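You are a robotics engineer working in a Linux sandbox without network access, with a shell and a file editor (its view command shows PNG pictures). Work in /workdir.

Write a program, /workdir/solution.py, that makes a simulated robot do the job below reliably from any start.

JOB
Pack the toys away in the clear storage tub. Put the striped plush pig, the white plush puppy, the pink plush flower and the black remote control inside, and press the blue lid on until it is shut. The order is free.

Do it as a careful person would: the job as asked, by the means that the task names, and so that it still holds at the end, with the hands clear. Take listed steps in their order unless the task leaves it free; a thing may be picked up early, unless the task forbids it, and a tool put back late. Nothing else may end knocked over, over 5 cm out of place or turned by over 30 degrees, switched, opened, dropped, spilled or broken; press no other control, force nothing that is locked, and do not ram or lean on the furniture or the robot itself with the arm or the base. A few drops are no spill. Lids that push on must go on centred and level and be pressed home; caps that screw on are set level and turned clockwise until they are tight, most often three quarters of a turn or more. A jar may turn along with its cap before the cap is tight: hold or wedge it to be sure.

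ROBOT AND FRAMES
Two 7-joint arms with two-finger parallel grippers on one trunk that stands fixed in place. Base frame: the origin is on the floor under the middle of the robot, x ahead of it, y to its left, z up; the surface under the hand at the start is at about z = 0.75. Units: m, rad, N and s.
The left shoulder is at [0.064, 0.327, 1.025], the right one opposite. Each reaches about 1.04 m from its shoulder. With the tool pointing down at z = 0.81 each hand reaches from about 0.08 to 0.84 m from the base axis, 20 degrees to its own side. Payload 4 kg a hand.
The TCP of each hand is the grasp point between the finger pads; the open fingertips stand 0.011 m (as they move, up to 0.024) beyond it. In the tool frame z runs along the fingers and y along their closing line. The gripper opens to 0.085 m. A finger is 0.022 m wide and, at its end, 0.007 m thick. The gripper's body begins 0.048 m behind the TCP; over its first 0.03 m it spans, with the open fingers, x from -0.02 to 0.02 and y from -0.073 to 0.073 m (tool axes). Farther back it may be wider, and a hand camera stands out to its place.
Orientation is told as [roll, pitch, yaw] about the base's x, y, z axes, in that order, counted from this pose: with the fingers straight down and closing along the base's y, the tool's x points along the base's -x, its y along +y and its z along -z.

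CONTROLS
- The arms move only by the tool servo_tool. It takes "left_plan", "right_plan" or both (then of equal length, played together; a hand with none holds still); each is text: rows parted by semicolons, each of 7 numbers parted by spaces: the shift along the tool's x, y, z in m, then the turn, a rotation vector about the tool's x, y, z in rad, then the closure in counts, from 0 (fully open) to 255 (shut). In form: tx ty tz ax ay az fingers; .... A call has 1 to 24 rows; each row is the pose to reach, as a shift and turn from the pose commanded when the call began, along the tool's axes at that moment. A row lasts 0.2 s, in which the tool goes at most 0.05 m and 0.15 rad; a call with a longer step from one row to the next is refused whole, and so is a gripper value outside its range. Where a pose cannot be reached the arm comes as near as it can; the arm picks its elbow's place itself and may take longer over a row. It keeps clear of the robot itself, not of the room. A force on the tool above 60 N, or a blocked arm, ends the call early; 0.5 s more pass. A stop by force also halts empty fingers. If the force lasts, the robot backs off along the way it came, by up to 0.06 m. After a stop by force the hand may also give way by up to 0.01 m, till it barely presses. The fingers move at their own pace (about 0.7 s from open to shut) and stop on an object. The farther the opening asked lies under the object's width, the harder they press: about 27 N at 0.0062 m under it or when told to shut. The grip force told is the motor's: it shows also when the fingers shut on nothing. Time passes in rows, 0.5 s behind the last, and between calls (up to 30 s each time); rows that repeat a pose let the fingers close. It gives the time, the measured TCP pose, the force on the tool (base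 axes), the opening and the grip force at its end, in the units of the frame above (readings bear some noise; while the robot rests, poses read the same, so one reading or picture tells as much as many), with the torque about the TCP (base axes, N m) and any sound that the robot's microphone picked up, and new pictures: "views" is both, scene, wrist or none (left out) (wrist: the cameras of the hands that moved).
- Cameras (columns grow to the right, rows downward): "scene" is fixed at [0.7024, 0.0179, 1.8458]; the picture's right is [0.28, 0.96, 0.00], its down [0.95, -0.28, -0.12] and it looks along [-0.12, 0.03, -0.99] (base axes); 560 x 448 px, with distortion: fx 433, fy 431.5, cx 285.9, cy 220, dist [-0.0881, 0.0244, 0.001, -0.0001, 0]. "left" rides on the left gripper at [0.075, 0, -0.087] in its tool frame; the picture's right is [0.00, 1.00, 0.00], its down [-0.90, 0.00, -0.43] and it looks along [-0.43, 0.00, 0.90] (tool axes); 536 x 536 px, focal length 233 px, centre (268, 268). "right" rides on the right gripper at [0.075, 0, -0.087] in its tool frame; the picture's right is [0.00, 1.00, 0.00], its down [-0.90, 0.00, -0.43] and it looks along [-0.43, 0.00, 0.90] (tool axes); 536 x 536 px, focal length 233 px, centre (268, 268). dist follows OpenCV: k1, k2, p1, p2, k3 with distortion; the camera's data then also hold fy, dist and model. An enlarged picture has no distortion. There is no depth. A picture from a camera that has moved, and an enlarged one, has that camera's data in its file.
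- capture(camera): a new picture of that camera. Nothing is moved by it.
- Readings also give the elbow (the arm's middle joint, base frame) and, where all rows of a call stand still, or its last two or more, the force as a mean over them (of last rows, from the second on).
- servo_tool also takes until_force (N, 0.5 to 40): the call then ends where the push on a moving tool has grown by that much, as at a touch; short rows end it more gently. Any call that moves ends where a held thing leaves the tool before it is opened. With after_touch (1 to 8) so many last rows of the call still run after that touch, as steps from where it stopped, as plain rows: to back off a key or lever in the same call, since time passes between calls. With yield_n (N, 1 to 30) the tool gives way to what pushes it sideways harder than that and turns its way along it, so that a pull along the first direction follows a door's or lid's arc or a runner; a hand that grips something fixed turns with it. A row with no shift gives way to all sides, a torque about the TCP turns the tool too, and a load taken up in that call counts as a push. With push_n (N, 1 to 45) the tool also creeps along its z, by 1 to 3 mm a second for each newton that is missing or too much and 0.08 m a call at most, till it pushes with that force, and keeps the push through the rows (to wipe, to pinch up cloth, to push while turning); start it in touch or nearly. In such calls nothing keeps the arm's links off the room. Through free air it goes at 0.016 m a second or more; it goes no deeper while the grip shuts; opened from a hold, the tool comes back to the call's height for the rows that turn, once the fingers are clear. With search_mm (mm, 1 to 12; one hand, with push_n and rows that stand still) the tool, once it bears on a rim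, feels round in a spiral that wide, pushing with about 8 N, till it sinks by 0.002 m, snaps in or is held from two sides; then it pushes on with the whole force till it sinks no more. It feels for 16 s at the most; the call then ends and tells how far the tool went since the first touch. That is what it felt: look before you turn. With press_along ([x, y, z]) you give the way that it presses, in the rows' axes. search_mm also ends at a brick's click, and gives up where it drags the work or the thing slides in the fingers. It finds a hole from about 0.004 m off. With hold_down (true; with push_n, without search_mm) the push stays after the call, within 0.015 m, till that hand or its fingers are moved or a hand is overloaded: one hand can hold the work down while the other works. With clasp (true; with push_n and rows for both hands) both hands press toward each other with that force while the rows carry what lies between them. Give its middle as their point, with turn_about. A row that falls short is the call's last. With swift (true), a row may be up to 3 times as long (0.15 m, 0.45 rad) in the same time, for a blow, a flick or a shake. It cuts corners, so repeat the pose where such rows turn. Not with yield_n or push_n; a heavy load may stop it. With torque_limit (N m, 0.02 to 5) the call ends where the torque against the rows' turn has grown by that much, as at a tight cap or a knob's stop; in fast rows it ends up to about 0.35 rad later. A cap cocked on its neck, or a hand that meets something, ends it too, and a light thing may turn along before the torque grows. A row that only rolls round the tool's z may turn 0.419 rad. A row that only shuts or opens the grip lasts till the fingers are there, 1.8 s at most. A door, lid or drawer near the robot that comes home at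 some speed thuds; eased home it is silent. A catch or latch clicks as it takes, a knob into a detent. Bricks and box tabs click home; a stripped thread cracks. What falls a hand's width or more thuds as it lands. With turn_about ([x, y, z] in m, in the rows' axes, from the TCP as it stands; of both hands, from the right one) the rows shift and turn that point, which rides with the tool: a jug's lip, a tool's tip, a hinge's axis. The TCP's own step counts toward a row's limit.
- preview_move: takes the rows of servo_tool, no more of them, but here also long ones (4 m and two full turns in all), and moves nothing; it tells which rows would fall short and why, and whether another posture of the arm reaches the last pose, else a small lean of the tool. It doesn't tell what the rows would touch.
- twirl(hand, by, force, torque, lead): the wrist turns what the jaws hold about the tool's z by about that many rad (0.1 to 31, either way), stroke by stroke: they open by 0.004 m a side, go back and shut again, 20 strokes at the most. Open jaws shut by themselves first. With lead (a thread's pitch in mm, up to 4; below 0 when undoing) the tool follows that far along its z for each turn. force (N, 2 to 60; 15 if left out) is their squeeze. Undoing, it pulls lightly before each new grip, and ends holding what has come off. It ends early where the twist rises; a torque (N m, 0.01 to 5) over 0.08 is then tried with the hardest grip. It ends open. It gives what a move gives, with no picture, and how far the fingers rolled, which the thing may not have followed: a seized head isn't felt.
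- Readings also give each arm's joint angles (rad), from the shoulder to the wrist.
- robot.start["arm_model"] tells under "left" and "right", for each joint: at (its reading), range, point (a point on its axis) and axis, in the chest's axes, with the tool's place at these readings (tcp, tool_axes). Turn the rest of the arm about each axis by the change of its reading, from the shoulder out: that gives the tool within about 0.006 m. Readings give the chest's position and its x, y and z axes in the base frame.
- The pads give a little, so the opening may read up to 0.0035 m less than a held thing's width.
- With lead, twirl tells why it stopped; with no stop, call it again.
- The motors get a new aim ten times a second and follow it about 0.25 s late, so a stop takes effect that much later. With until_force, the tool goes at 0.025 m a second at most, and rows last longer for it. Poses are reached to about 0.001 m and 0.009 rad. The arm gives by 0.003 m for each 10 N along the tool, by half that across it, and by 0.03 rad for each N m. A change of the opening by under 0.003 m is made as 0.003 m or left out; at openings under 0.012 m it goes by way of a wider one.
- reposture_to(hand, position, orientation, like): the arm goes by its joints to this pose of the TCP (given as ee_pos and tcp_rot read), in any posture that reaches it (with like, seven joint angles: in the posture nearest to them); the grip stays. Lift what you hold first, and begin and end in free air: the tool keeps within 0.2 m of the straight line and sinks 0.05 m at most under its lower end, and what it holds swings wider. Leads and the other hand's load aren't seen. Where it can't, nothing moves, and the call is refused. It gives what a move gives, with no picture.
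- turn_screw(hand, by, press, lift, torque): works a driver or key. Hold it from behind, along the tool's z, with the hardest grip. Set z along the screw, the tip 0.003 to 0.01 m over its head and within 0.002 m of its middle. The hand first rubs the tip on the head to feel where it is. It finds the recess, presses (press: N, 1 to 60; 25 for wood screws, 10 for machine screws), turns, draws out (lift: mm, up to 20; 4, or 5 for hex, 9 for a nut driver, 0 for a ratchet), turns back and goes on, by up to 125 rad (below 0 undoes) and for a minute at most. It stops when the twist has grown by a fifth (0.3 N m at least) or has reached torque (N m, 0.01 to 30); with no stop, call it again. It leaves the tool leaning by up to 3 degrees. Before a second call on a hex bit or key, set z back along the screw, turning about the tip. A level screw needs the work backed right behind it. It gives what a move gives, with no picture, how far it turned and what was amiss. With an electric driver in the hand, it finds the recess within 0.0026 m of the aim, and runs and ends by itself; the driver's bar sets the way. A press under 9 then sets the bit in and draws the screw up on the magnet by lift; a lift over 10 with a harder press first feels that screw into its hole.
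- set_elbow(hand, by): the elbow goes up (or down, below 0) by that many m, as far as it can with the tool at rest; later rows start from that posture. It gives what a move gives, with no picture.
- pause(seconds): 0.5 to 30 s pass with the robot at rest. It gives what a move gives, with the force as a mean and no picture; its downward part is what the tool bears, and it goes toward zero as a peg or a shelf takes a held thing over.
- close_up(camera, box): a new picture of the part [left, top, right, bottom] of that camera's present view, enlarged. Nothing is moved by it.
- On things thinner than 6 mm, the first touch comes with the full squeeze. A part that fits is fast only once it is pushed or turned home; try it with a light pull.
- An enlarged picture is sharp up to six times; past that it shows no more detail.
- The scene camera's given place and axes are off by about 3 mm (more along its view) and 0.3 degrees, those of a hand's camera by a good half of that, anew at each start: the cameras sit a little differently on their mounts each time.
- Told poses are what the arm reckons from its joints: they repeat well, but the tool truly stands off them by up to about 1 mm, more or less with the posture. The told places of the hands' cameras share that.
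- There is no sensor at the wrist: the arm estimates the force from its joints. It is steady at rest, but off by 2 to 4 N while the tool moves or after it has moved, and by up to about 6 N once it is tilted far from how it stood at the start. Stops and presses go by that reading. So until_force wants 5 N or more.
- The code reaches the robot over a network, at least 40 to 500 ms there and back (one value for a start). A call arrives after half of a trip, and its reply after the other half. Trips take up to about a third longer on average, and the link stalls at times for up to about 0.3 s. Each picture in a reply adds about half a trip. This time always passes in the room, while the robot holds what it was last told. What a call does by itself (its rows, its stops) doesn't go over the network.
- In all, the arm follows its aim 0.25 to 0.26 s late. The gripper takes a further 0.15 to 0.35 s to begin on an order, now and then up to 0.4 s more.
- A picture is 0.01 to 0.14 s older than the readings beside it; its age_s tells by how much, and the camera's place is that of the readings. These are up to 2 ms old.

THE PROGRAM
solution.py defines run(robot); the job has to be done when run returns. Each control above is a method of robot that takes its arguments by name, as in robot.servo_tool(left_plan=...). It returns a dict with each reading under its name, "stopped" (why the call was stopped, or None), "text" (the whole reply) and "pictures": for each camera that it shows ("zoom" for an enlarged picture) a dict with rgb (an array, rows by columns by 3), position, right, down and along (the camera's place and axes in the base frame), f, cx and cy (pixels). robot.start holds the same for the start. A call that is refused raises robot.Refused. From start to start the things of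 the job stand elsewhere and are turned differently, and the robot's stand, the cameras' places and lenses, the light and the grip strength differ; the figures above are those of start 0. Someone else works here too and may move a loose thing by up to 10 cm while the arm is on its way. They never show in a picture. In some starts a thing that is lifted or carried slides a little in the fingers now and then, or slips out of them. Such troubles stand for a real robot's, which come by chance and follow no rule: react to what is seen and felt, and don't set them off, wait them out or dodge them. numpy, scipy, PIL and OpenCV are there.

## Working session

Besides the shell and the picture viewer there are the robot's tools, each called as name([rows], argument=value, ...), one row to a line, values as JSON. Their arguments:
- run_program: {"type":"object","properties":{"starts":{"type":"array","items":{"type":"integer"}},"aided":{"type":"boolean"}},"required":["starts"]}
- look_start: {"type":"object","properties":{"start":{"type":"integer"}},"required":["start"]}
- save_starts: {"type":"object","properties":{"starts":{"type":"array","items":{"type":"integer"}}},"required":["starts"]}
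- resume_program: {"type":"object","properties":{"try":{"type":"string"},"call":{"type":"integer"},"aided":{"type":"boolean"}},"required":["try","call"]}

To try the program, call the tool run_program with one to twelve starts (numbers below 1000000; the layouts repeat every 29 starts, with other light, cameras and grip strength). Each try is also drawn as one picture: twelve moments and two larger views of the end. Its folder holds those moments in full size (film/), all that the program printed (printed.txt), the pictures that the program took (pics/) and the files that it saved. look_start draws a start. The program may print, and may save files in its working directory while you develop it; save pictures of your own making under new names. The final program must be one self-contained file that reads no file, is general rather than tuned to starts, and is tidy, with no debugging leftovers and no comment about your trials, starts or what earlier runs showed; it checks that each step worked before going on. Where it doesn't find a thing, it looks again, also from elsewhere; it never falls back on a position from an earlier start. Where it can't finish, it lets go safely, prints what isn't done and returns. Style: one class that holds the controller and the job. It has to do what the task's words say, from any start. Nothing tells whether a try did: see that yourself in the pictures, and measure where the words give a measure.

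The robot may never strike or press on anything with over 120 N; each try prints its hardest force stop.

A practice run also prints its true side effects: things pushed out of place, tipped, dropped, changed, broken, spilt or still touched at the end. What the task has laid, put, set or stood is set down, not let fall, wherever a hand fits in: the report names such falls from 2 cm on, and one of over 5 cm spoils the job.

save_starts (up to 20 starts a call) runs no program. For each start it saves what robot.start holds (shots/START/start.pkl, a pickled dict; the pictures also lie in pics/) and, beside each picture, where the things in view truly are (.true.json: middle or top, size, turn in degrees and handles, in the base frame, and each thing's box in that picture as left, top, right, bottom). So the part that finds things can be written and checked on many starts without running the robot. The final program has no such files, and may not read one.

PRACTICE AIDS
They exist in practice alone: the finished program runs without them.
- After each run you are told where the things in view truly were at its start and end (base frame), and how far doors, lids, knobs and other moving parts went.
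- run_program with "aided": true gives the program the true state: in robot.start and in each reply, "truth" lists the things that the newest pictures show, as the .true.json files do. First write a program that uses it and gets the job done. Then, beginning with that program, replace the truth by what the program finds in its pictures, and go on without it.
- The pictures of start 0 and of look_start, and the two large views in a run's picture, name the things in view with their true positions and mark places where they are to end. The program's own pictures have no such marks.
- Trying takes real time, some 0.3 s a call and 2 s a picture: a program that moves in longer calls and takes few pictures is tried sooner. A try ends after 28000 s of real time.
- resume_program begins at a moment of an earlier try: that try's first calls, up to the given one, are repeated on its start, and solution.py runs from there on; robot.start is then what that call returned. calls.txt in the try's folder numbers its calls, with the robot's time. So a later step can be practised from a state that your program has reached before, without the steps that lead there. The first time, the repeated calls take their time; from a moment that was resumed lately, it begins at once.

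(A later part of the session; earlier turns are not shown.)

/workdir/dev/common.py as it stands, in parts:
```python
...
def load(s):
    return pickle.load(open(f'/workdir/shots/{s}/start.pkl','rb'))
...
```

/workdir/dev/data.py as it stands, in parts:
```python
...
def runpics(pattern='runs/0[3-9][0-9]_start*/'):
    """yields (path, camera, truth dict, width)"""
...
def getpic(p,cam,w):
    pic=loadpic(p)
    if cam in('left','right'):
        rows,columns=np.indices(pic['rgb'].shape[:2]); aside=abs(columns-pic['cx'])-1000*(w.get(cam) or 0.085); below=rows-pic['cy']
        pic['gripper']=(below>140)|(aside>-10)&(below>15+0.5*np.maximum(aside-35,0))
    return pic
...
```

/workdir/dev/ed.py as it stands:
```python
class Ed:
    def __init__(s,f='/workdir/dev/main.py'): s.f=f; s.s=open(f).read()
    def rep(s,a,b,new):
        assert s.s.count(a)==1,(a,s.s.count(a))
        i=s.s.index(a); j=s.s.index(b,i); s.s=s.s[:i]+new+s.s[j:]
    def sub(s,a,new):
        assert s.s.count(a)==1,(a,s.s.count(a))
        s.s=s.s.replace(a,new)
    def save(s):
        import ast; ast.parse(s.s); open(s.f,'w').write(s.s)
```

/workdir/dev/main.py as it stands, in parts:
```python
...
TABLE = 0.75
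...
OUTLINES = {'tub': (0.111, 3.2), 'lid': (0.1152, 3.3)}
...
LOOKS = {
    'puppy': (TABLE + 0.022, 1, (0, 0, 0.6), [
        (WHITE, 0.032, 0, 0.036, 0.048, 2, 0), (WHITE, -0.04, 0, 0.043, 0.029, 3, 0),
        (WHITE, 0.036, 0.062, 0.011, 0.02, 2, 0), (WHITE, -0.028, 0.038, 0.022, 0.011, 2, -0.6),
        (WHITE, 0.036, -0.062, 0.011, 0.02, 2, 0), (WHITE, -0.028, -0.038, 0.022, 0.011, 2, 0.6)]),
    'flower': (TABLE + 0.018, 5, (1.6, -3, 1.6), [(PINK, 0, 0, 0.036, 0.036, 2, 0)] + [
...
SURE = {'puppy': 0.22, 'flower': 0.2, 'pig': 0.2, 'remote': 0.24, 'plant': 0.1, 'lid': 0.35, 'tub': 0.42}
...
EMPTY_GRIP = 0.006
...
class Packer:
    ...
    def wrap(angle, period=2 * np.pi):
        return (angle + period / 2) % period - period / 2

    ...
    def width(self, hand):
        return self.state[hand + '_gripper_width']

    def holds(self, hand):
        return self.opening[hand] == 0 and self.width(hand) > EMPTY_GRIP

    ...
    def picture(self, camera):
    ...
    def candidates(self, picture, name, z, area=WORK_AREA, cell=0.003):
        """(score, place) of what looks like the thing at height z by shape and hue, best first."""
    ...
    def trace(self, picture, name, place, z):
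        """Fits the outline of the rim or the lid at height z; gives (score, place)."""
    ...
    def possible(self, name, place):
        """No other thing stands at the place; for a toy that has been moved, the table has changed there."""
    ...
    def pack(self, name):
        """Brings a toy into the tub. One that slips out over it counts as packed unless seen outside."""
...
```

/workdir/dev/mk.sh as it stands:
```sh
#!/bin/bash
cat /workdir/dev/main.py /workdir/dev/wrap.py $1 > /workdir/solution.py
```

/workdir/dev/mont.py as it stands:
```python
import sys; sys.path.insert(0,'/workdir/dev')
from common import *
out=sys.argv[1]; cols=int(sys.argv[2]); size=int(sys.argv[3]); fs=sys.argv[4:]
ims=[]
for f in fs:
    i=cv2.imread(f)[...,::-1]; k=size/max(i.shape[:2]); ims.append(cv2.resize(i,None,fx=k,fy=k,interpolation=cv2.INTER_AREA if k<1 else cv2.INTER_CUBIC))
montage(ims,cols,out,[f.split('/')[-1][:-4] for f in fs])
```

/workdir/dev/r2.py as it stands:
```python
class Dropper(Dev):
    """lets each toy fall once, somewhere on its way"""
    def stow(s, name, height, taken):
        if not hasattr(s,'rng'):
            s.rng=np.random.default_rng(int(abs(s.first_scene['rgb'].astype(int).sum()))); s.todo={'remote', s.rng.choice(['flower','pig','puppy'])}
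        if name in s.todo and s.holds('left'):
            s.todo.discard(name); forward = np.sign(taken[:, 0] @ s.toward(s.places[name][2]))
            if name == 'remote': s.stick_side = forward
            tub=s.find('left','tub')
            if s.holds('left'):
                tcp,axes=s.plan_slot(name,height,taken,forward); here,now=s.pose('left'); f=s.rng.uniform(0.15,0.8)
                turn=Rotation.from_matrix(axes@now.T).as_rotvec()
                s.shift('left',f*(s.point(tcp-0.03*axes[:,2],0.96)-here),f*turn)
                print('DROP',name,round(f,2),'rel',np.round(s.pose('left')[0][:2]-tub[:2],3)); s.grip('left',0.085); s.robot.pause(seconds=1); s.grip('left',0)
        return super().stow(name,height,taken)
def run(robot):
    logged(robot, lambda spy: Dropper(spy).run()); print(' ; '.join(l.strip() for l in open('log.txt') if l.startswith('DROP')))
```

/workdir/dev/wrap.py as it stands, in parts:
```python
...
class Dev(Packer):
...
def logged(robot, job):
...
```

```bash
cd /workdir; cat dev/data.py; for r in 039_start8 040_start5 040_start7 041_start14 041_start17 042_start16 048_start30 048_start38; do echo "## $r"; grep -B2 -A2 "left the tool" runs/$r/log.txt | cut -c1-230; done
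```

```text
import sys,glob,json,os; sys.path.insert(0,'/workdir/dev')
from common import *
N={'plush puppy':'puppy','plush flower':'flower','striped plush pig':'pig','remote control':'remote','storage tub':'tub','tub lid':'lid','artificial plant':'plant'}
def runpics(pattern='runs/0[3-9][0-9]_start*/'):
    """yields (path, camera, truth dict, width)"""
    for f in sorted(glob.glob(pattern)):
        if f<'runs/035' or not os.path.exists(f+'truthlog.json'): continue
        log=json.load(open(f+'truthlog.json')); pics=[p for p in sorted(glob.glob(f+'pics/*.png')) if '/000_' not in p]
        if len(pics)!=len(log): continue
        for p,e in zip(pics,log):
            T={N[t['name']]:t for t in e['truth'] or [] if t['name'] in N and 'centre' in t}
            yield p,p.split('_')[-1][:-4],T,e['w']
def getpic(p,cam,w):
    pic=loadpic(p)
    if cam in('left','right'):
        rows,columns=np.indices(pic['rgb'].shape[:2]); aside=abs(columns-pic['cx'])-1000*(w.get(cam) or 0.085); below=rows-pic['cy']
        pic['gripper']=(below>140)|(aside>-10)&(below>15+0.5*np.maximum(aside-35,0))
    return pic
def crop(pic,place,z,h=0.09,v=0.05,res=0.001):
    from main import Packer
    a,b=np.meshgrid(np.arange(-h,h,res),np.arange(v,-v,-res)); q=(a+1j*b)*np.exp(1j*place[2])+place[0]+1j*place[1]
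    uv=Packer.project(pic,np.dstack([q.real,q.imag,np.full(a.shape,z)])).astype(np.float32)
    return cv2.remap(pic['rgb'],uv[...,0],uv[...,1],cv2.INTER_CUBIC)
## 039_start8
[40] 285s servo r [0.4741, -0.3394, 0.7798] w 0.0636 F [7.4, -0.2, 12.1] [-0.2 0.6 -0.2 2.1 0.2 0.4 0.3] e1.37 
    ~ lid [0.76, -0.332, 0.755] -> [0.477, -0.338, 0.755] yaw -74.0 tilt 0 top None
[41] 286s servo r [0.47, -0.3388, 0.8131] w 0.0655 F [1.2, -0.7, -0.9] [-0.2 0.5 -0.2 2.0 0.1 0.5 0.3] e1.39 ['stopped in row 1 (right hand): the held thing left the tool; the commanded pose is now the measured one']
    ~ lid [0.477, -0.338, 0.755] -> [0.469, -0.337, 0.755] yaw -74.0 tilt 0 top None
[42] capture {'camera': 'right'} 
--
[46] 293s servo r [0.4716, -0.3374, 0.7799] w 0.0655 F [-0.1, 0.0, -0.4] [-0.0 0.7 0.0 1.8 -0.1 0.8 -0.3] e1.34 ['stopped in row 6 (right hand): TOUCH']
[47] 295s servo r [0.4723, -0.3367, 0.7797] w 0.0651 F [-1.5, 0.9, 8.6] [-0.0 0.7 0.0 1.8 -0.1 0.8 -0.3] e1.34 
[48] 296s servo r [0.4737, -0.3376, 0.7806] w 0.0624 F [1.6, -0.1, -2.1] [-0.0 0.7 0.0 1.8 -0.1 0.8 -0.2] e1.34 ['stopped in row 3 (right hand): the held thing left the tool; the commanded pose is now the measured one']
[49] 298s servo r [0.4735, -0.3383, 0.82] w 0.0655 F [0.8, 0.7, -0.6] [-0.0 0.6 0.0 1.8 -0.1 0.9 -0.2] e1.36 
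[50] capture {'camera': 'right'} 
## 040_start5
    cand remote 0.24[0.872 0.495 4.712] 0.20[0.874 0.525 1.222] err mm [308. 186.] -118.0 deg
[126] 237s servo l [0.8686, 0.4925, 0.7877] w 0.0675 F [-1.7, 1.5, 3.5]  
[127] 241s servo l [0.8704, 0.4916, 0.7925] w 0.0 F [-2.1, 2.0, 1.6]  ['stopped in row 4 (left hand): the held thing left the tool; the commanded pose is now the measured one']
[128] 241s servo l [0.8701, 0.4898, 0.7929] w 0.0 F [-1.6, 1.8, -1.1]  
[129] 243s servo l [0.8704, 0.4902, 0.7966] w 0.0657 F [-2.6, 1.0, 0.9]  
## 040_start7
[16] capture {'camera': 'left'} 
    lowtrc tub 0.65 [0.5887 0.3741 0.4939] err mm [-0.3  2.1] 0.3 deg
[17] 50s servo l [0.61, 0.3423, 0.8333] w 0.0 F [-1.0, 0.2, 0.8]  ['stopped in row 14 (left hand): the held thing left the tool; the commanded pose is now the measured one']
    ~ remote [0.613, 0.339, 0.883] -> [0.615, 0.337, 0.764] yaw -155.0 tilt 0 top None
== approach ['remote']
## 041_start14
== stow ['remote', np.float64(0.7791)]
== find ['left', 'tub']
[12] 38s repos l [0.4766, 0.3602, 0.9827] w 0.0 F [-0.2, 0.1, -1.4] [-0.2 0.1 -0.0 2.0 -0.3 0.7 0.8] e1.44 ['heard: thud', 'stopped (left hand): the held thing left the tool; the commanded pose is now the measured one']
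    ~ remote [0.399, 0.27, 0.97] -> [0.488, 0.357, 0.761] yaw 159.0 tilt 0 top None
[13] capture {'camera': 'left'} 
## 041_start17
== stow ['remote', np.float64(0.7784)]
== find ['left', 'tub']
[12] 41s repos l [0.3568, 0.0553, 0.9902] w 0.0 F [0.2, -2.1, 0.0] [0.7 0.1 -0.0 2.0 -0.1 0.8 0.2] e1.44 ['heard: thud', 'stopped (left hand): the held thing left the tool; the commanded pose is now the measured one']
    ~ remote [0.3, 0.02, 0.972] -> [0.356, 0.053, 0.761] yaw 135.0 tilt 0 top None
[13] capture {'camera': 'left'} 
## 042_start16
[15] 329s servo l [0.7031, 0.3093, 0.8731] w 0.0868 F [-5.4, -1.9, 32.8]  
    bear 33 lid [0.703, 0.314, 0.857] -170.0 tub [0.701, 0.311, 0.802] -172.0
[16] 330s servo l [0.7002, 0.3113, 0.8864] w 0.0853 F [-0.5, -1.4, 1.1]  ['heard: snap', 'stopped in row 1 (left hand): the held thing left the tool; the commanded pose is now the measured one']
[17] 332s servo l [0.6927, 0.3116, 0.9698] w 0.0853 F [-0.7, -0.4, -0.6]  
[18] capture {'camera': 'left'} 
## 048_start30
== stow ['remote', np.float64(0.7789)]
== find ['left', 'tub']
[12] 38s repos l [0.4859, 0.2279, 0.9819] w 0.0 F [-0.1, 0.9, -1.3] [0.5 0.3 0.1 1.7 0.3 1.1 -1.5] e1.42 ['heard: thud', 'stopped (left hand): the held thing left the tool; the commanded pose is now the measured one']
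    ~ remote [0.464, 0.208, 0.973] -> [0.48, 0.22, 0.762] yaw 50.0 tilt 0 top None
[13] capture {'camera': 'left'} 
## 048_start38
[9] 31s servo l [0.3238, 0.0269, 0.7722] w 0.0653 F [-1.6, -0.6, -0.8]  
[10] 34s servo l [0.3239, 0.0271, 0.7785] w 0.0314 F [-1.6, -0.3, 0.1]  
[11] 36s servo l [0.3145, 0.0535, 0.9231] w 0.0 F [-0.9, -0.6, -0.5]  ['stopped in row 5 (left hand): the held thing left the tool; the commanded pose is now the measured one']
    ~ remote [0.324, 0.026, 0.761] -> [0.342, -0.018, 0.761] yaw 130.0 tilt 0 top None
== stow ['remote', np.float64(0.7785)]
--
    cand tub 0.64[0.756 0.497 0.105] 0.31[0.772 0.507 1.152] err mm [0.  0.7] 1.0 deg
    trace tub 0.77 [0.7573 0.4956 0.0932] err mm [ 1.3 -0.4] 0.3 deg
[25] 70s servo l [0.7531, 0.4634, 0.9594] w 0.0 F [-0.4, -1.1, -1.5]  ['heard: thud', 'stopped in row 4 (left hand): the held thing left the tool; the commanded pose is now the measured one']
    ~ remote [0.61, 0.465, 0.974] -> [0.741, 0.461, 0.764] yaw -177.0 tilt 0 top None
[26] capture {'camera': 'left'} 
```

```bash
cd /workdir; cat > dev/e1.py <<'EOF'
from ed import Ed
e=Ed()
e.sub("""    'plant': (TABLE + 0.04, 1,""","""    'fallen remote': (TABLE + 0.03, 2, (1.7, 0, -0.3), [((50, 50, 50), 0, 0, 0.06, 0.013, 8, 0)]),
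    'plant': (TABLE + 0.04, 1,""")
e.save()
EOF
python3 dev/e1.py
cat > dev/t23.py <<'EOF'
from data import *
from main import *
import pickle
class R: start=pickle.load(open('/workdir/shots/0/start.pkl','rb'))
P=Packer(R)
n=0
for p,cam,T,w in runpics('runs/0[45][0-9]_start*/'):
    if 'remote' not in T or cam not in('scene','left'): continue
    t=T['remote']; c=np.array(t['centre'])
    if c[2]>0.78: continue
    if 'tub' in T and norm(c[:2]-T['tub']['centre'][:2])<0.11: continue
    if not t.get('tilt'):
        n+=1
        if n%5: continue
    pic=getpic(p,cam,w)
    if cam=='left' and norm(c[:2]-pic['position'][:2])>0.15: continue
    a=() if cam=='scene' else ((c[:2]-0.22,c[:2]+0.22),0.002)
    o=p[5:]+' tilt %s'%t.get('tilt')
    for nm in('remote','fallen remote'):
        f=P.candidates(pic,nm,LOOKS['remote'][0],*a)
        g=[x for x in f if norm(x[1][:2]-c[:2])<0.05][:1]; b=[x for x in f if norm(x[1][:2]-c[:2])>0.07][:1]
        o+=' | '+' '.join('%.2f e%.0f y%.0f'%(s,1e3*norm(q[:2]-c[:2]),np.degrees(P.wrap(q[2]-np.radians(t['yaw']),np.pi))) for s,q in g)+' false '+' '.join('%.2f%s'%(s,q[:2].round(2)) for s,q in b)
    print(o)
EOF
python3 dev/t23.py
```

```text
040_start11/pics/009_left.png tilt 0 | 0.36 e4 y6 false 0.04[0.18 0.  ] | 0.41 e6 y-2 false 0.14[ 0.19 -0.01]
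040_start13/pics/005_scene.png tilt 0 | 0.43 e7 y-2 false 0.09[0.84 0.11] | 0.60 e7 y-4 false 0.26[ 0.96 -0.56]
040_start3/pics/011_left.png tilt 0 | 0.32 e4 y-1 false 0.05[ 0.47 -0.16] | 0.41 e12 y1 false 0.11[ 0.46 -0.14]
040_start5/pics/011_left.png tilt 0 | 0.49 e1 y3 false 0.04[0.19 0.19] | 0.51 e2 y3 false 0.11[0.22 0.26]
040_start8/pics/009_left.png tilt 0 | 0.37 e4 y6 false 0.05[0.28 0.07] | 0.42 e3 y2 false 0.15[0.28 0.07]
041_start14/pics/018_left.png tilt 0 | 0.26 e4 y-9 false 0.07[0.41 0.4 ] | 0.33 e4 y-3 false 0.19[0.63 0.43]
041_start14/pics/033_left.png tilt 0 | 0.39 e1 y1 false 0.06[0.32 0.43] | 0.47 e0 y-3 false 0.21[0.66 0.55]
041_start16/pics/005_scene.png tilt 0 | 0.39 e9 y-5 false 0.09[0.68 0.02] | 0.54 e7 y1 false 0.27[1.04 0.06]
041_start16/pics/022_left.png tilt 0 | 0.44 e5 y-2 false 0.06[0.66 0.38] | 0.49 e4 y-2 false 0.13[0.66 0.38]
041_start17/pics/021_scene.png tilt 0 | 0.39 e7 y5 false 0.08[0.88 0.48] | 0.49 e5 y-3 false 0.30[0.21 0.56]
041_start17/pics/034_left.png tilt 0 | 0.23 e8 y15 false 0.02[0.27 0.11] | 0.50 e8 y-3 false 0.07[0.28 0.1 ]
041_start19/pics/009_left.png tilt 0 | 0.42 e5 y-2 false 0.04[ 0.2  -0.11] | 0.43 e4 y-2 false 0.17[ 0.2 -0.1]
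041_start5/pics/005_scene.png tilt 0 | 0.41 e6 y3 false 0.09[0.88 0.48] | 0.51 e7 y-3 false 0.41[ 0.88 -0.5 ]
048_start16/pics/011_left.png tilt 0 | 0.47 e1 y5 false 0.05[0.59 0.34] | 0.54 e2 y1 false 0.13[0.62 0.32]
048_start30/pics/009_left.png tilt 0 | 0.45 e3 y-3 false 0.04[0.65 0.31] | 0.43 e2 y-1 false 0.11[0.65 0.29]
048_start30/pics/027_left.png tilt 0 | 0.49 e2 y0 false 0.04[0.65 0.31] | 0.38 e0 y-2 false 0.09[0.65 0.29]
048_start33/pics/005_scene.png tilt 0 | 0.32 e3 y-2 false 0.10[ 0.47 -0.1 ] | 0.46 e1 y0 false 0.43[ 0.93 -0.5 ]
048_start33/pics/023_left.png tilt 0 | 0.35 e4 y-3 false 0.04[0.27 0.08] | 0.45 e3 y-11 false 0.10[0.27 0.08]
048_start38/pics/009_left.png tilt 0 | 0.39 e1 y-2 false 0.06[ 0.27 -0.05] | 0.52 e2 y2 false 0.24[ 0.27 -0.15]
048_start5/pics/005_scene.png tilt 0 | 0.41 e6 y3 false 0.09[0.88 0.48] | 0.51 e7 y-3 false 0.41[ 0.88 -0.5 ]
053_start32/pics/011_left.png tilt 0 | 0.27 e3 y-1 false 0.06[ 0.47 -0.16] | 0.41 e4 y1 false 0.12[ 0.46 -0.14]
053_start36/pics/009_left.png tilt 0 | 0.42 e4 y-3 false 0.06[0.24 0.42] | 0.34 e4 y-3 false 0.21[0.24 0.43]
053_start39/pics/005_scene.png tilt 0 | 0.39 e4 y2 false 0.09[0.96 0.44] | 0.53 e7 y0 false 0.36[0.98 0.29]
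053_start40/pics/011_left.png tilt 0 | 0.27 e2 y-4 false 0.03[0.34 0.05] | 0.49 e3 y-2 false 0.11[0.3  0.15]
053_start40/pics/027_scene.png tilt 90 | 0.13 e8 y2 false 0.10[ 0.41 -0.04] | 0.65 e8 y-4 false 0.41[0.95 0.53]
053_start40/pics/030_left.png tilt 90 | 0.14 e22 y2 false 0.05[0.47 0.39] | 0.57 e4 y2 false 0.15[0.39 0.48]
053_start40/pics/044_left.png tilt 90 | 0.06 e6 y12 false 0.07[0.55 0.34] | 0.19 e18 y-10 false 0.24[0.54 0.37]
053_start40/pics/068_left.png tilt 90 | 0.09 e45 y32 false 0.07[0.36 0.3 ] | 0.21 e26 y32 false 0.23[0.38 0.31]
053_start40/pics/076_scene.png tilt 90 | 0.14 e8 y2 false 0.10[0.39 0.3 ] | 0.65 e8 y-4 false 0.41[0.95 0.53]
053_start40/pics/081_left.png tilt 90 | 0.12 e3 y2 false 0.07[0.36 0.29] | 0.29 e2 y-4 false 0.12[0.34 0.29]
053_start40/pics/087_left.png tilt 90 | 0.08 e11 y22 false 0.09[0.55 0.45] | 0.25 e35 y20 false 0.24[0.37 0.31]
053_start40/pics/109_left.png tilt 90 | 0.09 e47 y-78 false 0.09[0.54 0.44] | 0.19 e11 y8 false 0.23[0.54 0.47]
053_start40/pics/120_scene.png tilt 90 | 0.13 e8 y2 false 0.17[0.67 0.37] | 0.66 e8 y-4 false 0.40[0.95 0.53]
053_start40/pics/123_left.png tilt 90 | 0.13 e27 y-8 false 0.10[0.54 0.42] | 0.57 e2 y2 false 0.16[0.57 0.42]
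053_start40/pics/127_scene.png tilt 90 | 0.13 e8 y2 false 0.17[0.67 0.37] | 0.66 e8 y-4 false 0.40[0.95 0.53]
053_start40/pics/129_left.png tilt 90 | 0.14 e24 y2 false 0.11[0.54 0.42] | 0.57 e2 y2 false 0.16[0.57 0.42]
053_start40/pics/132_left.png tilt 90 | 0.13 e4 y2 false 0.09[0.55 0.37] | 0.59 e4 y2 false 0.26[0.54 0.42]
053_start42/pics/009_left.png tilt 0 | 0.35 e4 y-2 false 0.06[ 0.22 -0.08] | 0.40 e6 y-4 false 0.19[ 0.22 -0.07]
053_start42/pics/026_left.png tilt 0 | 0.09 e14 y11 false 0.05[ 0.48 -0.12] | 0.25 e16 y11 false 0.17[ 0.2  -0.12]
```

```bash
cd /workdir; cat > dev/e1.py <<'EOF'
from ed import Ed
e=Ed()
e.rep("""        if near is None:
            found = self.candidates(picture, name, z)""","""    def possible(""",'''        reach = 0.3 if name in OUTLINES else 0.22
        area = () if near is None else ((near[:2] - reach, near[:2] + reach), 0.002)
        found = self.candidates(picture, name, z, *area)
        if name == 'remote' and name in self.slipped:
            found += [(score / 2, place) for score, place in self.candidates(picture, 'fallen remote', z, *area)]
        if name in OUTLINES:
            found = [self.trace(picture, name, place, z) for _, place in found[:3]]
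        else:
            found = [item for item in found if self.possible(name, item[1])]
        return [place for score, place in sorted(found, key=lambda item: -item[0]) if score > SURE[name] * (
            1 if strict or near is not None and norm(place[:2] - near[:2]) > 0.02 else 0.5)]

''')
e.save()
EOF
python3 dev/e1.py; sed -n 14,95p runs/053_start42/log.txt | grep -v "cand \(tub\|lid\|plant\|puppy\|flower\|pig\)\|trace lid" | cut -c1-200; python3 dev/mont.py /tmp/a.png 3 536 runs/053_start42/pics/0[12]*_*.png; ls runs/053_start42/pics/0[12]*_*.png
```

```text
    cand remote 0.45[0.275 0.051 1.396] 0.11[0.27  0.025 1.396] err mm [6.3 9.1] -2.0 deg
== approach ['remote']
[4] 20s servo l [0.1996, 0.7002, 1.1004] w 0.0853 F [1.2, -1.1, -0.2]  
    plan [0.2753 0.0511 0.7724] head -1.75 lean 0.25 roll 0.00 gap 0.135
[5] 26s repos l [0.2813, 0.0851, 0.9428] w 0.0853 F [0.0, 0.3, 0.1] [0.4 0.1 -0.2 2.1 -0.3 0.8 1.3] e1.44 
[6] capture {'camera': 'left'} 
    cand remote 0.35[0.274 0.043 1.396] 0.17[0.272 0.035 1.396] err mm [4.6 0.5] -2.0 deg
    plan [0.2736 0.0425 0.7724] head -1.75 lean 0.25 roll 0.00 gap 0.130
== pick ['remote', True]
[7] 28s servo l [0.2755, 0.0564, 0.8248] w 0.0651 F [-0.8, 0.1, -0.4]  
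    ~ remote [0.269, 0.042, 0.761] -> [0.297, -0.013, 0.761] yaw 78.0 tilt 0 top None
[8] capture {'camera': 'left'} 
    ~ remote [0.297, -0.013, 0.761] -> [0.313, -0.047, 0.761] yaw 79.0 tilt 0 top None
    cand remote 0.41[ 0.316 -0.047  1.396] 0.27[ 0.315 -0.052  1.396] err mm [2.7 0. ] 1.0 deg
== approach ['remote']
[9] 30s servo l [0.2758, 0.0564, 0.8251] w 0.0853 F [-0.8, 0.1, -0.4]  
    plan [ 0.3157 -0.047   0.7724] head -1.75 lean 0.25 roll 0.00 gap 0.051
[10] 32s servo l [0.2811, 0.0837, 0.971] w 0.0853 F [-1.5, 0.8, 0.0]  
[11] 34s repos l [0.3216, -0.0136, 0.9419] w 0.0853 F [-1.1, -0.3, 1.0] [0.6 0.3 -0.2 1.9 -0.2 0.8 1.1] e1.43 
[12] capture {'camera': 'left'} 
    cand remote 0.28[ 0.317 -0.048  1.396] 0.06[ 0.328 -0.029  0.524] err mm [ 4.  -1.4] 1.0 deg
    plan [ 0.317  -0.0484  0.7724] head -1.75 lean 0.25 roll 0.00 gap 0.050
== pick ['remote', np.True_]
[13] 36s servo l [0.3199, -0.034, 0.8261] w 0.0651 F [-1.3, -1.5, 0.6]  
[14] capture {'camera': 'left'} 
    cand remote 0.09[ 0.327 -0.048  4.712] 0.05[ 0.477 -0.114  6.109] err mm [14.  -1.4] -169.0 deg
== approach ['remote']
[15] 38s servo l [0.3197, -0.0338, 0.8263] w 0.0853 F [-1.2, -1.2, 0.9]  
    plan [ 0.317  -0.0484  0.7724] head -1.75 lean 0.25 roll 0.00 gap 0.050
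[16] 39s servo l [0.3243, -0.0071, 0.9702] w 0.0853 F [-0.5, 0.0, -0.4]  
[17] 40s repos l [0.323, -0.0147, 0.9425] w 0.0853 F [-0.4, -0.4, 1.0] [0.6 0.3 -0.2 1.9 -0.2 0.8 1.1] e1.42 
[18] capture {'camera': 'left'} 
    cand remote 0.30[ 0.317 -0.048  1.396] 0.05[ 0.323 -0.014  1.396] err mm [ 3.8 -0.9] 1.0 deg
    plan [ 0.3168 -0.0479  0.7724] head -1.75 lean 0.25 roll 0.00 gap 0.050
== pick ['remote', np.False_]
[19] 43s servo l [0.319, -0.0349, 0.8261] w 0.0651 F [-0.6, -0.8, 0.0]  
[20] capture {'camera': 'left'} 
    cand remote 0.09[ 0.327 -0.048  4.712] 0.08[ 0.313 -0.078  4.363] err mm [13.8 -0.9] -169.0 deg
[21] 46s servo l [0.3166, -0.0477, 0.7721] w 0.0651 F [-0.4, -1.3, 0.2]  
[22] 49s servo l [0.3163, -0.0477, 0.7782] w 0.0316 F [-0.5, 0.1, -1.2]  
[23] 52s servo l [0.3227, -0.0066, 0.9904] w 0.0316 F [-1.9, 0.2, -0.7]  
    ~ remote [0.313, -0.047, 0.761] -> [0.322, -0.006, 0.974] yaw 82.0 tilt 0 top None
== find ['left', 'tub']
[24] 56s repos l [0.4892, 0.3417, 0.9903] w 0.0316 F [0.1, -0.1, -0.8] [-0.0 0.1 0.0 2.1 -0.0 0.5 0.1] e1.44 
    ~ remote [0.322, -0.006, 0.974] -> [0.492, 0.342, 0.974] yaw -178.0 tilt 11 top None
[25] capture {'camera': 'left'} 
    trace tub 0.78 [0.6449 0.3415 0.3794] err mm [1.9 3.5] -1.3 deg
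[26] 58s servo l [0.5856, 0.3223, 0.9718] w 0.0316 F [-0.4, -0.4, -0.4]  
    ~ remote [0.492, 0.342, 0.974] -> [0.587, 0.32, 0.955] yaw -165.0 tilt 9 top None
DROP remote 0.6 rel [-0.059 -0.019]
[27] 60s servo l [0.5853, 0.3224, 0.9717] w 0.0853 F [0.2, -1.0, 0.5]  ['heard: click']
    ~ remote [0.587, 0.32, 0.955] -> [0.614, 0.334, 0.764] yaw 36.0 tilt 0 top None
    ~ tub [0.643, 0.338, 0.802] -> [0.642, 0.334, 0.802] yaw 113.0 tilt 0 top None
[28] pause {'seconds': 1} 
[29] 64s servo l [0.5853, 0.3224, 0.9717] w 0.0 F [0.2, -1.0, 0.5]  
== stow ['remote', np.float64(0.7782)]
== approach ['remote']
[30] 66s servo l [0.5853, 0.3224, 0.9717] w 0.0853 F [0.2, -1.0, 0.6]  
== survey []
[31] 70s repos l [0.1995, 0.7002, 1.1001] w 0.0853 F [-0.3, 0.6, 0.8] [-1.2 0.2 0.1 1.5 -0.0 1.5 0.0] e1.44 
[32] capture {'camera': 'scene'} 
    trace tub 0.62 [0.6459 0.3399 0.4016] err mm [3.9 5.9] 0.0 deg
    cand remote 0.20[0.618 0.341 0.698] 0.07[ 0.475 -0.088  4.363] err mm [4.3 6.8] 4.0 deg
    cand remote 0.20[0.618 0.341 0.698] 0.07[ 0.475 -0.088  4.363] err mm [4.3 6.8] 4.0 deg
== approach ['flower']
[33] 74s servo l [0.1999, 0.7, 1.0999] w 0.0853 F [-0.1, 0.5, 0.3]  
    plan [ 0.6547 -0.0511  0.7664] head -0.63 lean 0.25 roll 0.00 gap 0.017
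[34] 79s repos l [0.6264, -0.0309, 0.9358] w 0.0853 F [-0.1, 0.2, 0.1] [0.5 0.8 -0.0 1.1 0.0 1.0 0.1] e1.32 
[35] capture {'camera': 'left'} 
    plan [ 0.6567 -0.0531  0.7664] head -0.63 lean 0.25 roll 0.00 gap 0.012
== pick ['flower', True]
runs/053_start42/pics/011_left.png
runs/053_start42/pics/016_left.png
runs/053_start42/pics/018_left.png
runs/053_start42/pics/023_left.png
runs/053_start42/pics/026_left.png
```

View /tmp/a.png

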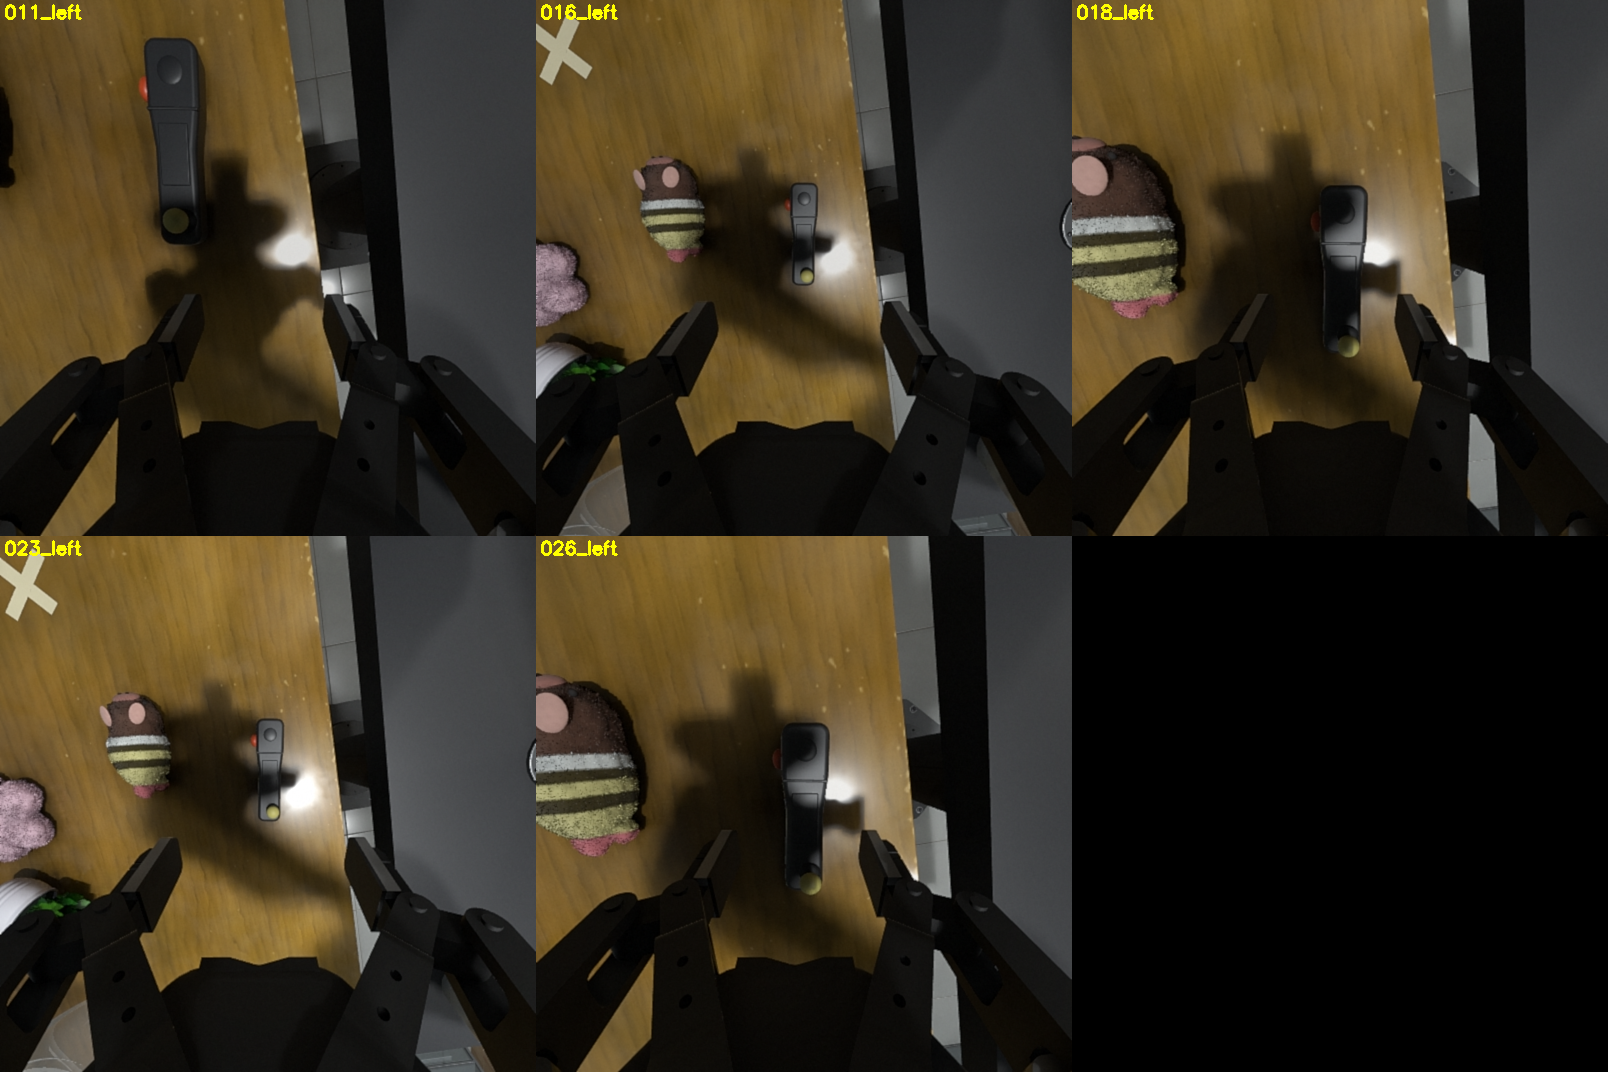

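```bash
cd /workdir; grep -h -o " w 0\.00[0-9]* \| w -0\.[0-9]* \| w 0\.0 " runs/04*/log.txt runs/05*/log.txt | sort | uniq -c; grep -n " w 0\.00[1-5]" runs/04*/log.txt runs/05*/log.txt | cut -c1-170 | head -20
```

```text
    375  w 0.0 
      4  w 0.0036 
      4  w 0.004 
runs/051_start16/log.txt:8:[6] 278s servo r [0.6648, -0.0054, 0.9906] w 0.0036 F [1.6, -0.4, 2.3] [0.1 1.0 -0.7 2.1 -0.0 -1.4 2.1] e1.25 
runs/051_start16/log.txt:13:[9] 285s servo r [0.2181, -0.6285, 1.0976] w 0.0036 F [-0.2, -0.7, 0.0] [-0.5 0.1 0.7 1.6 3.1 -1.5 3.1] e1.44 ['right hand out of reach, appro
runs/051_start16/log.txt:22:[12] 287s servo r [0.226, -0.6188, 1.0925] w 0.0036 F [0.1, 0.6, -0.4] [-0.4 0.1 0.8 1.6 3.1 -1.5 3.1] e1.44 ['right hand out of reach, approa
runs/051_start16/log.txt:28:[15] 290s servo r [0.2257, -0.6212, 1.0936] w 0.0036 F [0.0, -0.3, -0.4] [-0.4 0.1 0.8 1.6 3.1 -1.5 3.1] e1.44 ['right hand out of reach, appr
runs/051_start16/log.txt:70:[21] 309s servo r [0.7097, 0.1075, 1.0178] w 0.004 F [0.0, -0.6, 0.7] [0.6 1.2 1.0 0.0 2.2 -1.6 2.7] e1.19 ['right hand out of reach, approach
runs/051_start16/log.txt:72:[22] 311s servo r [0.7108, 0.1108, 1.0169] w 0.004 F [-0.6, -0.9, 0.4] [0.6 1.2 1.0 0.0 2.2 -1.6 2.7] e1.19 ['right hand out of reach, approac
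runs/051_start16/log.txt:77:[25] 316s servo r [0.5147, -0.1595, 1.0938] w 0.004 F [0.1, 0.2, 0.2] [0.9 0.1 0.6 1.7 3.1 -0.9 3.0] e1.44 ['right hand out of reach, approach
runs/051_start16/log.txt:83:[28] 320s servo r [0.352, -0.4136, 1.0976] w 0.004 F [-1.7, 1.3, -0.1] [2.6 0.2 3.1 1.9 3.1 -1.2 3.1] e1.44 ['right hand out of reach, approac
```

```bash
cd /workdir; cat > dev/e1.py <<'EOF'
from ed import Ed
e=Ed()
e.sub("EMPTY_GRIP = 0.006\n","EMPTY_GRIP, FIRM_GRIP = 0.001, 0.006\n")
e.sub("""    def holds(self, hand):
        return self.opening[hand] == 0 and self.width(hand) > EMPTY_GRIP
""","""    def holds(self, hand, least=EMPTY_GRIP):
        return self.opening[hand] == 0 and self.width(hand) > least
""")
e.sub("if self.width('left') < EMPTY_GRIP:","if not self.holds('left', FIRM_GRIP):")
e.s=e.s.replace("self.holds('right')","self.holds('right', FIRM_GRIP)")
e.save()
EOF
python3 dev/e1.py; grep -n "FIRM_GRIP" dev/main.py; dev/mk.sh /workdir/dev/r2.py
```

```text
81:EMPTY_GRIP, FIRM_GRIP = 0.001, 0.006
611:        if not self.holds('left', FIRM_GRIP):
821:        if self.holds('right', FIRM_GRIP):
823:        if self.holds('right', FIRM_GRIP):
838:            if not self.holds('right', FIRM_GRIP):
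847:            if not self.holds('right', FIRM_GRIP):
```

run_program(starts=[40,43,44,45], aided=true)

```text
start 40: the program ran to its end; ended at 347 s after 163 calls; force stops 0; side effects: remote was dropped, not set down; picture: runs/054_start40/film.png
truly, at the start (base frame, m): remote control middle [0.37, 0.127, 0.761], turned 104.0 degrees; storage tub top [0.61, 0.368, 0.753], turned 82.0 degrees; striped plush pig middle [0.4, -0.054, 0.776]; storage tub middle [0.61, 0.368, 0.802], turned 82.0 degrees; plush puppy middle [0.74, 0.131, 0.768]; plush flower middle [0.592, 0.001, 0.768]; drive stick middle [0.355, 0.169, 0.787], turned to -0.0 degrees (shut 0.0, open 25.0)
truly, at the end (base frame, m): remote control middle [0.63, 0.378, 0.764], turned -7.0 degrees; striped plush pig middle [0.625, 0.298, 0.778]; storage tub middle [0.603, 0.355, 0.802], turned 85.0 degrees; plush puppy middle [0.58, 0.354, 0.82]; plush flower middle [0.572, 0.392, 0.791]; tub lid middle [0.604, 0.353, 0.854], turned -96.0 degrees; drive stick middle [0.675, 0.377, 0.79], turned to 0.0 degrees (shut 0.0, open 25.0); artificial plant middle [0.583, 0.134, 0.781], turned -129.0 degrees; front wheels middle [0.85, 0.546, 0.781], turned to 6.0 degrees (shut 0.0, open 360.0); battery cover middle [0.85, 0.594, 0.794], turned -90.0 degrees; radio car middle [0.85, 0.598, 0.773], turned -90.0 degrees; rear wheels middle [0.85, 0.649, 0.788], turned to 0.0 degrees (shut 0.0, open 360.0)
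truly, parts that move: drive stick turns from 0 (shut) to 25 (open) degrees: -0 at the start, -0 to 0.1 on the way, 0 at the end; light button slides from 0 (shut) to 3 (open) mm: -0 at the start, -0 to -0 on the way, -0 at the end; front wheels turns from 0 (shut) to 360 (open) degrees: 6 at the start, 6 to 6 on the way, 6 at the end; clear pencil case lid turns from 0 (shut) to 115 (open) degrees: -0 at the start, -0 to -0 on the way, -0 at the end; blue pencil case lid turns from 0 (shut) to 115 (open) degrees: -0 at the start, -0 to -0 on the way, -0 at the end; rear wheels turns from 0 (shut) to 360 (open) degrees: 0 at the start, 0 to 0 on the way, 0 at the end; pink box lid turns from 0 (shut) to 115 (open) degrees: -0 at the start, -0 to -0 on the way, -0 at the end
picks 6 surveys 5 stowlooks 6 drags 1 pushes 1 presses 1 takes 1 stick 0 refused 0 lost 1 short 0 | The toys are in the tub and the lid is shut. 
DROP remote 0.46 rel [-0.094 -0.02 ] ; DROP flower 0.21 rel [-0.126 -0.003]

start 43: the program ran to its end; ended at 294 s after 135 calls; force stops 0; side effects: remote was dropped, not set down; picture: runs/054_start43/film.png
truly, at the start (base frame, m): remote control middle [0.414, 0.236, 0.761], turned 113.0 degrees; storage tub top [0.681, 0.457, 0.753], turned -4.0 degrees; striped plush pig middle [0.5, -0.104, 0.776]; storage tub middle [0.681, 0.457, 0.802], turned -4.0 degrees; plush puppy middle [0.84, 0.081, 0.768]; plush flower middle [0.692, -0.049, 0.768]; drive stick middle [0.393, 0.275, 0.787], turned to -0.0 degrees (shut 0.0, open 25.0); artificial plant middle [0.683, 0.084, 0.781], turned -129.0 degrees
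truly, at the end (base frame, m): remote control middle [0.645, 0.482, 0.777], turned 75.0 degrees; striped plush pig middle [0.71, 0.394, 0.792]; storage tub middle [0.675, 0.451, 0.802], turned -4.0 degrees; plush puppy middle [0.701, 0.467, 0.795]; plush flower middle [0.645, 0.409, 0.791]; tub lid middle [0.676, 0.452, 0.854], turned -96.0 degrees; light button middle [0.619, 0.454, 0.765], slid to -0.0 (shut 0.0, open 0.003); front wheels middle [0.95, 0.496, 0.781], turned to 6.0 degrees (shut 0.0, open 360.0); battery cover middle [0.95, 0.544, 0.794], turned -90.0 degrees; radio car middle [0.95, 0.548, 0.773], turned -90.0 degrees; rear wheels middle [0.95, 0.599, 0.788], turned to 0.0 degrees (shut 0.0, open 360.0); test button middle [0.7, 0.82, 0.77], slid to -0.0 (shut 0.0, open 0.003); battery tester middle [0.74, 0.82, 0.765], turned -90.0 degrees; artificial plant middle [0.683, 0.084, 0.781], turned -129.0 degrees
truly, parts that move: drive stick turns from 0 (shut) to 25 (open) degrees: -0 at the start, -2.3 to 2.4 on the way, -1.3 at the end; light button slides from 0 (shut) to 3 (open) mm: -0 at the start, -0 to -0 on the way, -0 at the end; front wheels turns from 0 (shut) to 360 (open) degrees: 6 at the start, 6 to 6 on the way, 6 at the end; clear pencil case lid turns from 0 (shut) to 115 (open) degrees: -0 at the start, -0 to -0 on the way, -0 at the end; blue pencil case lid turns from 0 (shut) to 115 (open) degrees: -0 at the start, -0 to -0 on the way, -0 at the end; rear wheels turns from 0 (shut) to 360 (open) degrees: 0 at the start, 0 to 0 on the way, 0 at the end; test button slides from 0 (shut) to 3 (open) mm: -0 at the start, -0 to -0 on the way, -0 at the end; tester spring slides from 0 (shut) to 3 (open) mm: -0 at the start, -0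 to -0 on the way, -0 at the end
picks 4 surveys 4 stowlooks 5 drags 1 pushes 1 presses 1 takes 1 stick 0 refused 0 lost 0 short 0 | The toys are in the tub and the lid is shut. 
DROP remote 0.37 rel [-0.103 -0.035] ; DROP flower 0.46 rel [-0.082 -0.013]

start 44: the program ran to its end; ended at 323 s after 134 calls; force stops 0; side effects: remote was dropped, not set down; picture: runs/054_start44/film.png
truly, at the start (base frame, m): remote control middle [0.208, -0.013, 0.761], turned 72.0 degrees; storage tub top [0.528, 0.325, 0.753], turned -16.0 degrees; striped plush pig middle [0.4, -0.154, 0.776]; storage tub middle [0.528, 0.325, 0.802], turned -16.0 degrees; plush puppy middle [0.74, 0.031, 0.768]; plush flower middle [0.592, -0.099, 0.768]; drive stick middle [0.218, 0.03, 0.787], turned to -0.0 degrees (shut 0.0, open 25.0); artificial plant middle [0.583, 0.034, 0.781], turned -129.0 degrees; light button middle [0.214, -0.053, 0.764], slid to -0.0 (shut 0.0, open 0.003)
truly, at the end (base frame, m): remote control middle [0.566, 0.283, 0.768], turned 47.0 degrees; striped plush pig middle [0.533, 0.288, 0.804]; storage tub middle [0.531, 0.323, 0.802], turned -16.0 degrees; plush puppy middle [0.488, 0.326, 0.797]; plush flower middle [0.531, 0.348, 0.77]; tub lid middle [0.532, 0.321, 0.854], turned -106.0 degrees; drive stick middle [0.578, 0.332, 0.763], turned to 0.0 degrees (shut 0.0, open 25.0); artificial plant middle [0.583, 0.034, 0.781], turned -129.0 degrees
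truly, parts that move: drive stick turns from 0 (shut) to 25 (open) degrees: -0 at the start, -0 to 0.7 on the way, 0 at the end; light button slides from 0 (shut) to 3 (open) mm: -0 at the start, -0 to 2.3 on the way, -0 at the end; front wheels turns from 0 (shut) to 360 (open) degrees: 6 at the start, 6 to 6 on the way, 6 at the end; clear pencil case lid turns from 0 (shut) to 115 (open) degrees: -0 at the start, -0 to -0 on the way, -0 at the end; blue pencil case lid turns from 0 (shut) to 115 (open) degrees: -0 at the start, -0 to -0 on the way, -0 at the end; rear wheels turns from 0 (shut) to 360 (open) degrees: 0 at the start, 0 to 0 on the way, 0 at the end; pink box lid turns from 0 (shut) to 115 (open) degrees: -0 at the start, -0 to -0 on the way, -0 at the end
picks 4 surveys 4 stowlooks 5 drags 1 pushes 1 presses 1 takes 1 stick 1 refused 0 lost 0 short 0 | The toys are in the tub and the lid is shut. 
DROP remote 0.56 rel [-0.056 -0.013] ; DROP puppy 0.7 rel [-0.05  0.02]

start 45: the program ran to its end; ended at 325 s after 152 calls; force stops 0; side effects: none; picture: runs/054_start45/film.png
truly, at the start (base frame, m): remote control middle [0.505, 0.324, 0.761], turned 5.0 degrees; storage tub top [0.702, 0.309, 0.753], turned -172.0 degrees; striped plush pig middle [0.45, -0.154, 0.776]; storage tub middle [0.702, 0.309, 0.802], turned -172.0 degrees; plush puppy middle [0.79, 0.031, 0.768]; plush flower middle [0.642, -0.099, 0.768]; light button middle [0.471, 0.303, 0.764], slid to -0.0 (shut 0.0, open 0.003); artificial plant middle [0.633, 0.034, 0.781], turned -129.0 degrees; drive stick middle [0.549, 0.331, 0.787], turned to -0.0 degrees (shut 0.0, open 25.0)
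truly, at the end (base frame, m): remote control middle [0.708, 0.267, 0.774], turned -162.0 degrees; storage tub top [0.702, 0.309, 0.753], turned -172.0 degrees; striped plush pig middle [0.742, 0.249, 0.8]; storage tub middle [0.702, 0.309, 0.802], turned -172.0 degrees; plush puppy middle [0.707, 0.32, 0.797]; plush flower middle [0.723, 0.344, 0.77]; tub lid middle [0.702, 0.308, 0.854], turned -171.0 degrees; drive stick middle [0.66, 0.273, 0.76], turned to 0.4 degrees (shut 0.0, open 25.0); front wheels middle [0.9, 0.446, 0.781], turned to 6.0 degrees (shut 0.0, open 360.0); cover screw middle [0.9, 0.467, 0.79], turned -90.0 degrees; battery cover middle [0.9, 0.494, 0.794], turned -90.0 degrees; radio car middle [0.9, 0.498, 0.773], turned -90.0 degrees; artificial plant middle [0.633, 0.034, 0.781], turned -129.0 degrees; rear wheels middle [0.9, 0.549, 0.788], turned to 0.0 degrees (shut 0.0, open 360.0)
truly, parts that move: light button slides from 0 (shut) to 3 (open) mm: -0 at the start, -0 to -0 on the way, -0 at the end; drive stick turns from 0 (shut) to 25 (open) degrees: -0 at the start, -0.4 to 4.2 on the way, 0.4 at the end; front wheels turns from 0 (shut) to 360 (open) degrees: 6 at the start, 6 to 6 on the way, 6 at the end; rear wheels turns from 0 (shut) to 360 (open) degrees: 0 at the start, 0 to 0 on the way, 0 at the end; clear pencil case lid turns from 0 (shut) to 115 (open) degrees: -0 at the start, -0 to -0 on the way, -0 at the end; blue pencil case lid turns from 0 (shut) to 115 (open) degrees: -0 at the start, -0 to -0 on the way, -0 at the end; car power switch slides from 0 (shut) to 6 (open) mm: 0 at the start, 0 to 0 on the way, 0 at the end; test button slides from 0 (shut) to 3 (open) mm: -0 at the start, -0 to -0 on the way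, -0 at the end
picks 5 surveys 4 stowlooks 6 drags 1 pushes 1 presses 1 takes 1 stick 1 refused 0 lost 0 short 0 | The toys are in the tub and the lid is shut. 
DROP remote 0.27 rel [-0.118 -0.004] ; DROP flower 0.51 rel [-0.075  0.011]
```

```bash
cd /workdir; sed -n 14,20p runs/053_start40/calls.txt | cut -c1-120; cat dev/common.py | head -20; cat > dev/r3.py <<'EOF'
def run(robot):
    def job(spy):
        from PIL import Image
        st = _pickle.load(open('/workdir/shots/40/start.pkl', 'rb')); spy.start = st
        d = Dev(spy); d.state = spy.pause(seconds=0.5); d.scene = d.picture('scene')
        first = dict(d.scene); first['rgb'] = np.array(Image.open('/workdir/runs/053_start40/pics/005_scene.png').convert('RGB')); d.first_scene = first
        d.packed = {'remote'}; d.slipped = {'remote'}; d.places = {'tub': np.array([0.6088, 0.3669, 1.4397])}
        d.pack('remote'); d.run()
    logged(robot, job)
EOF
dev/mk.sh /workdir/dev/r3.py
```

```text
14 40.3 s servo_tool
15 42.0 s servo_tool
16 43.6 s pause
17 46.2 s servo_tool
18 47.9 s servo_tool
19 51.5 s reposture_to
20 51.6 s capture
import pickle, json, numpy as np, cv2
def load(s):
    return pickle.load(open(f'/workdir/shots/{s}/start.pkl','rb'))
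def truth(s):
    out={}
    for c in ('right','left','scene'):
        for t in json.load(open(f'/workdir/shots/{s}/pics/000_{c}.true.json'))['things']:
            if t['name']=='storage tub' and 'top' in t: continue
            out[t['name']]=t
    return out
def montage(ims,cols,path,labels=None):
    h=max(i.shape[0] for i in ims); w=max(i.shape[1] for i in ims)
    rows=(len(ims)+cols-1)//cols
    M=np.zeros((rows*h,cols*w,3),np.uint8)
    for k,i in enumerate(ims):
        if i.ndim==2: i=np.dstack([i]*3)
        i=np.ascontiguousarray(i).copy()
        if labels: cv2.putText(i,str(labels[k]),(4,18),0,0.6,(255,255,0),2)
        M[k//cols*h:k//cols*h+i.shape[0],k%cols*w:k%cols*w+i.shape[1]]=i
    cv2.imwrite(path,M[...,::-1])
```

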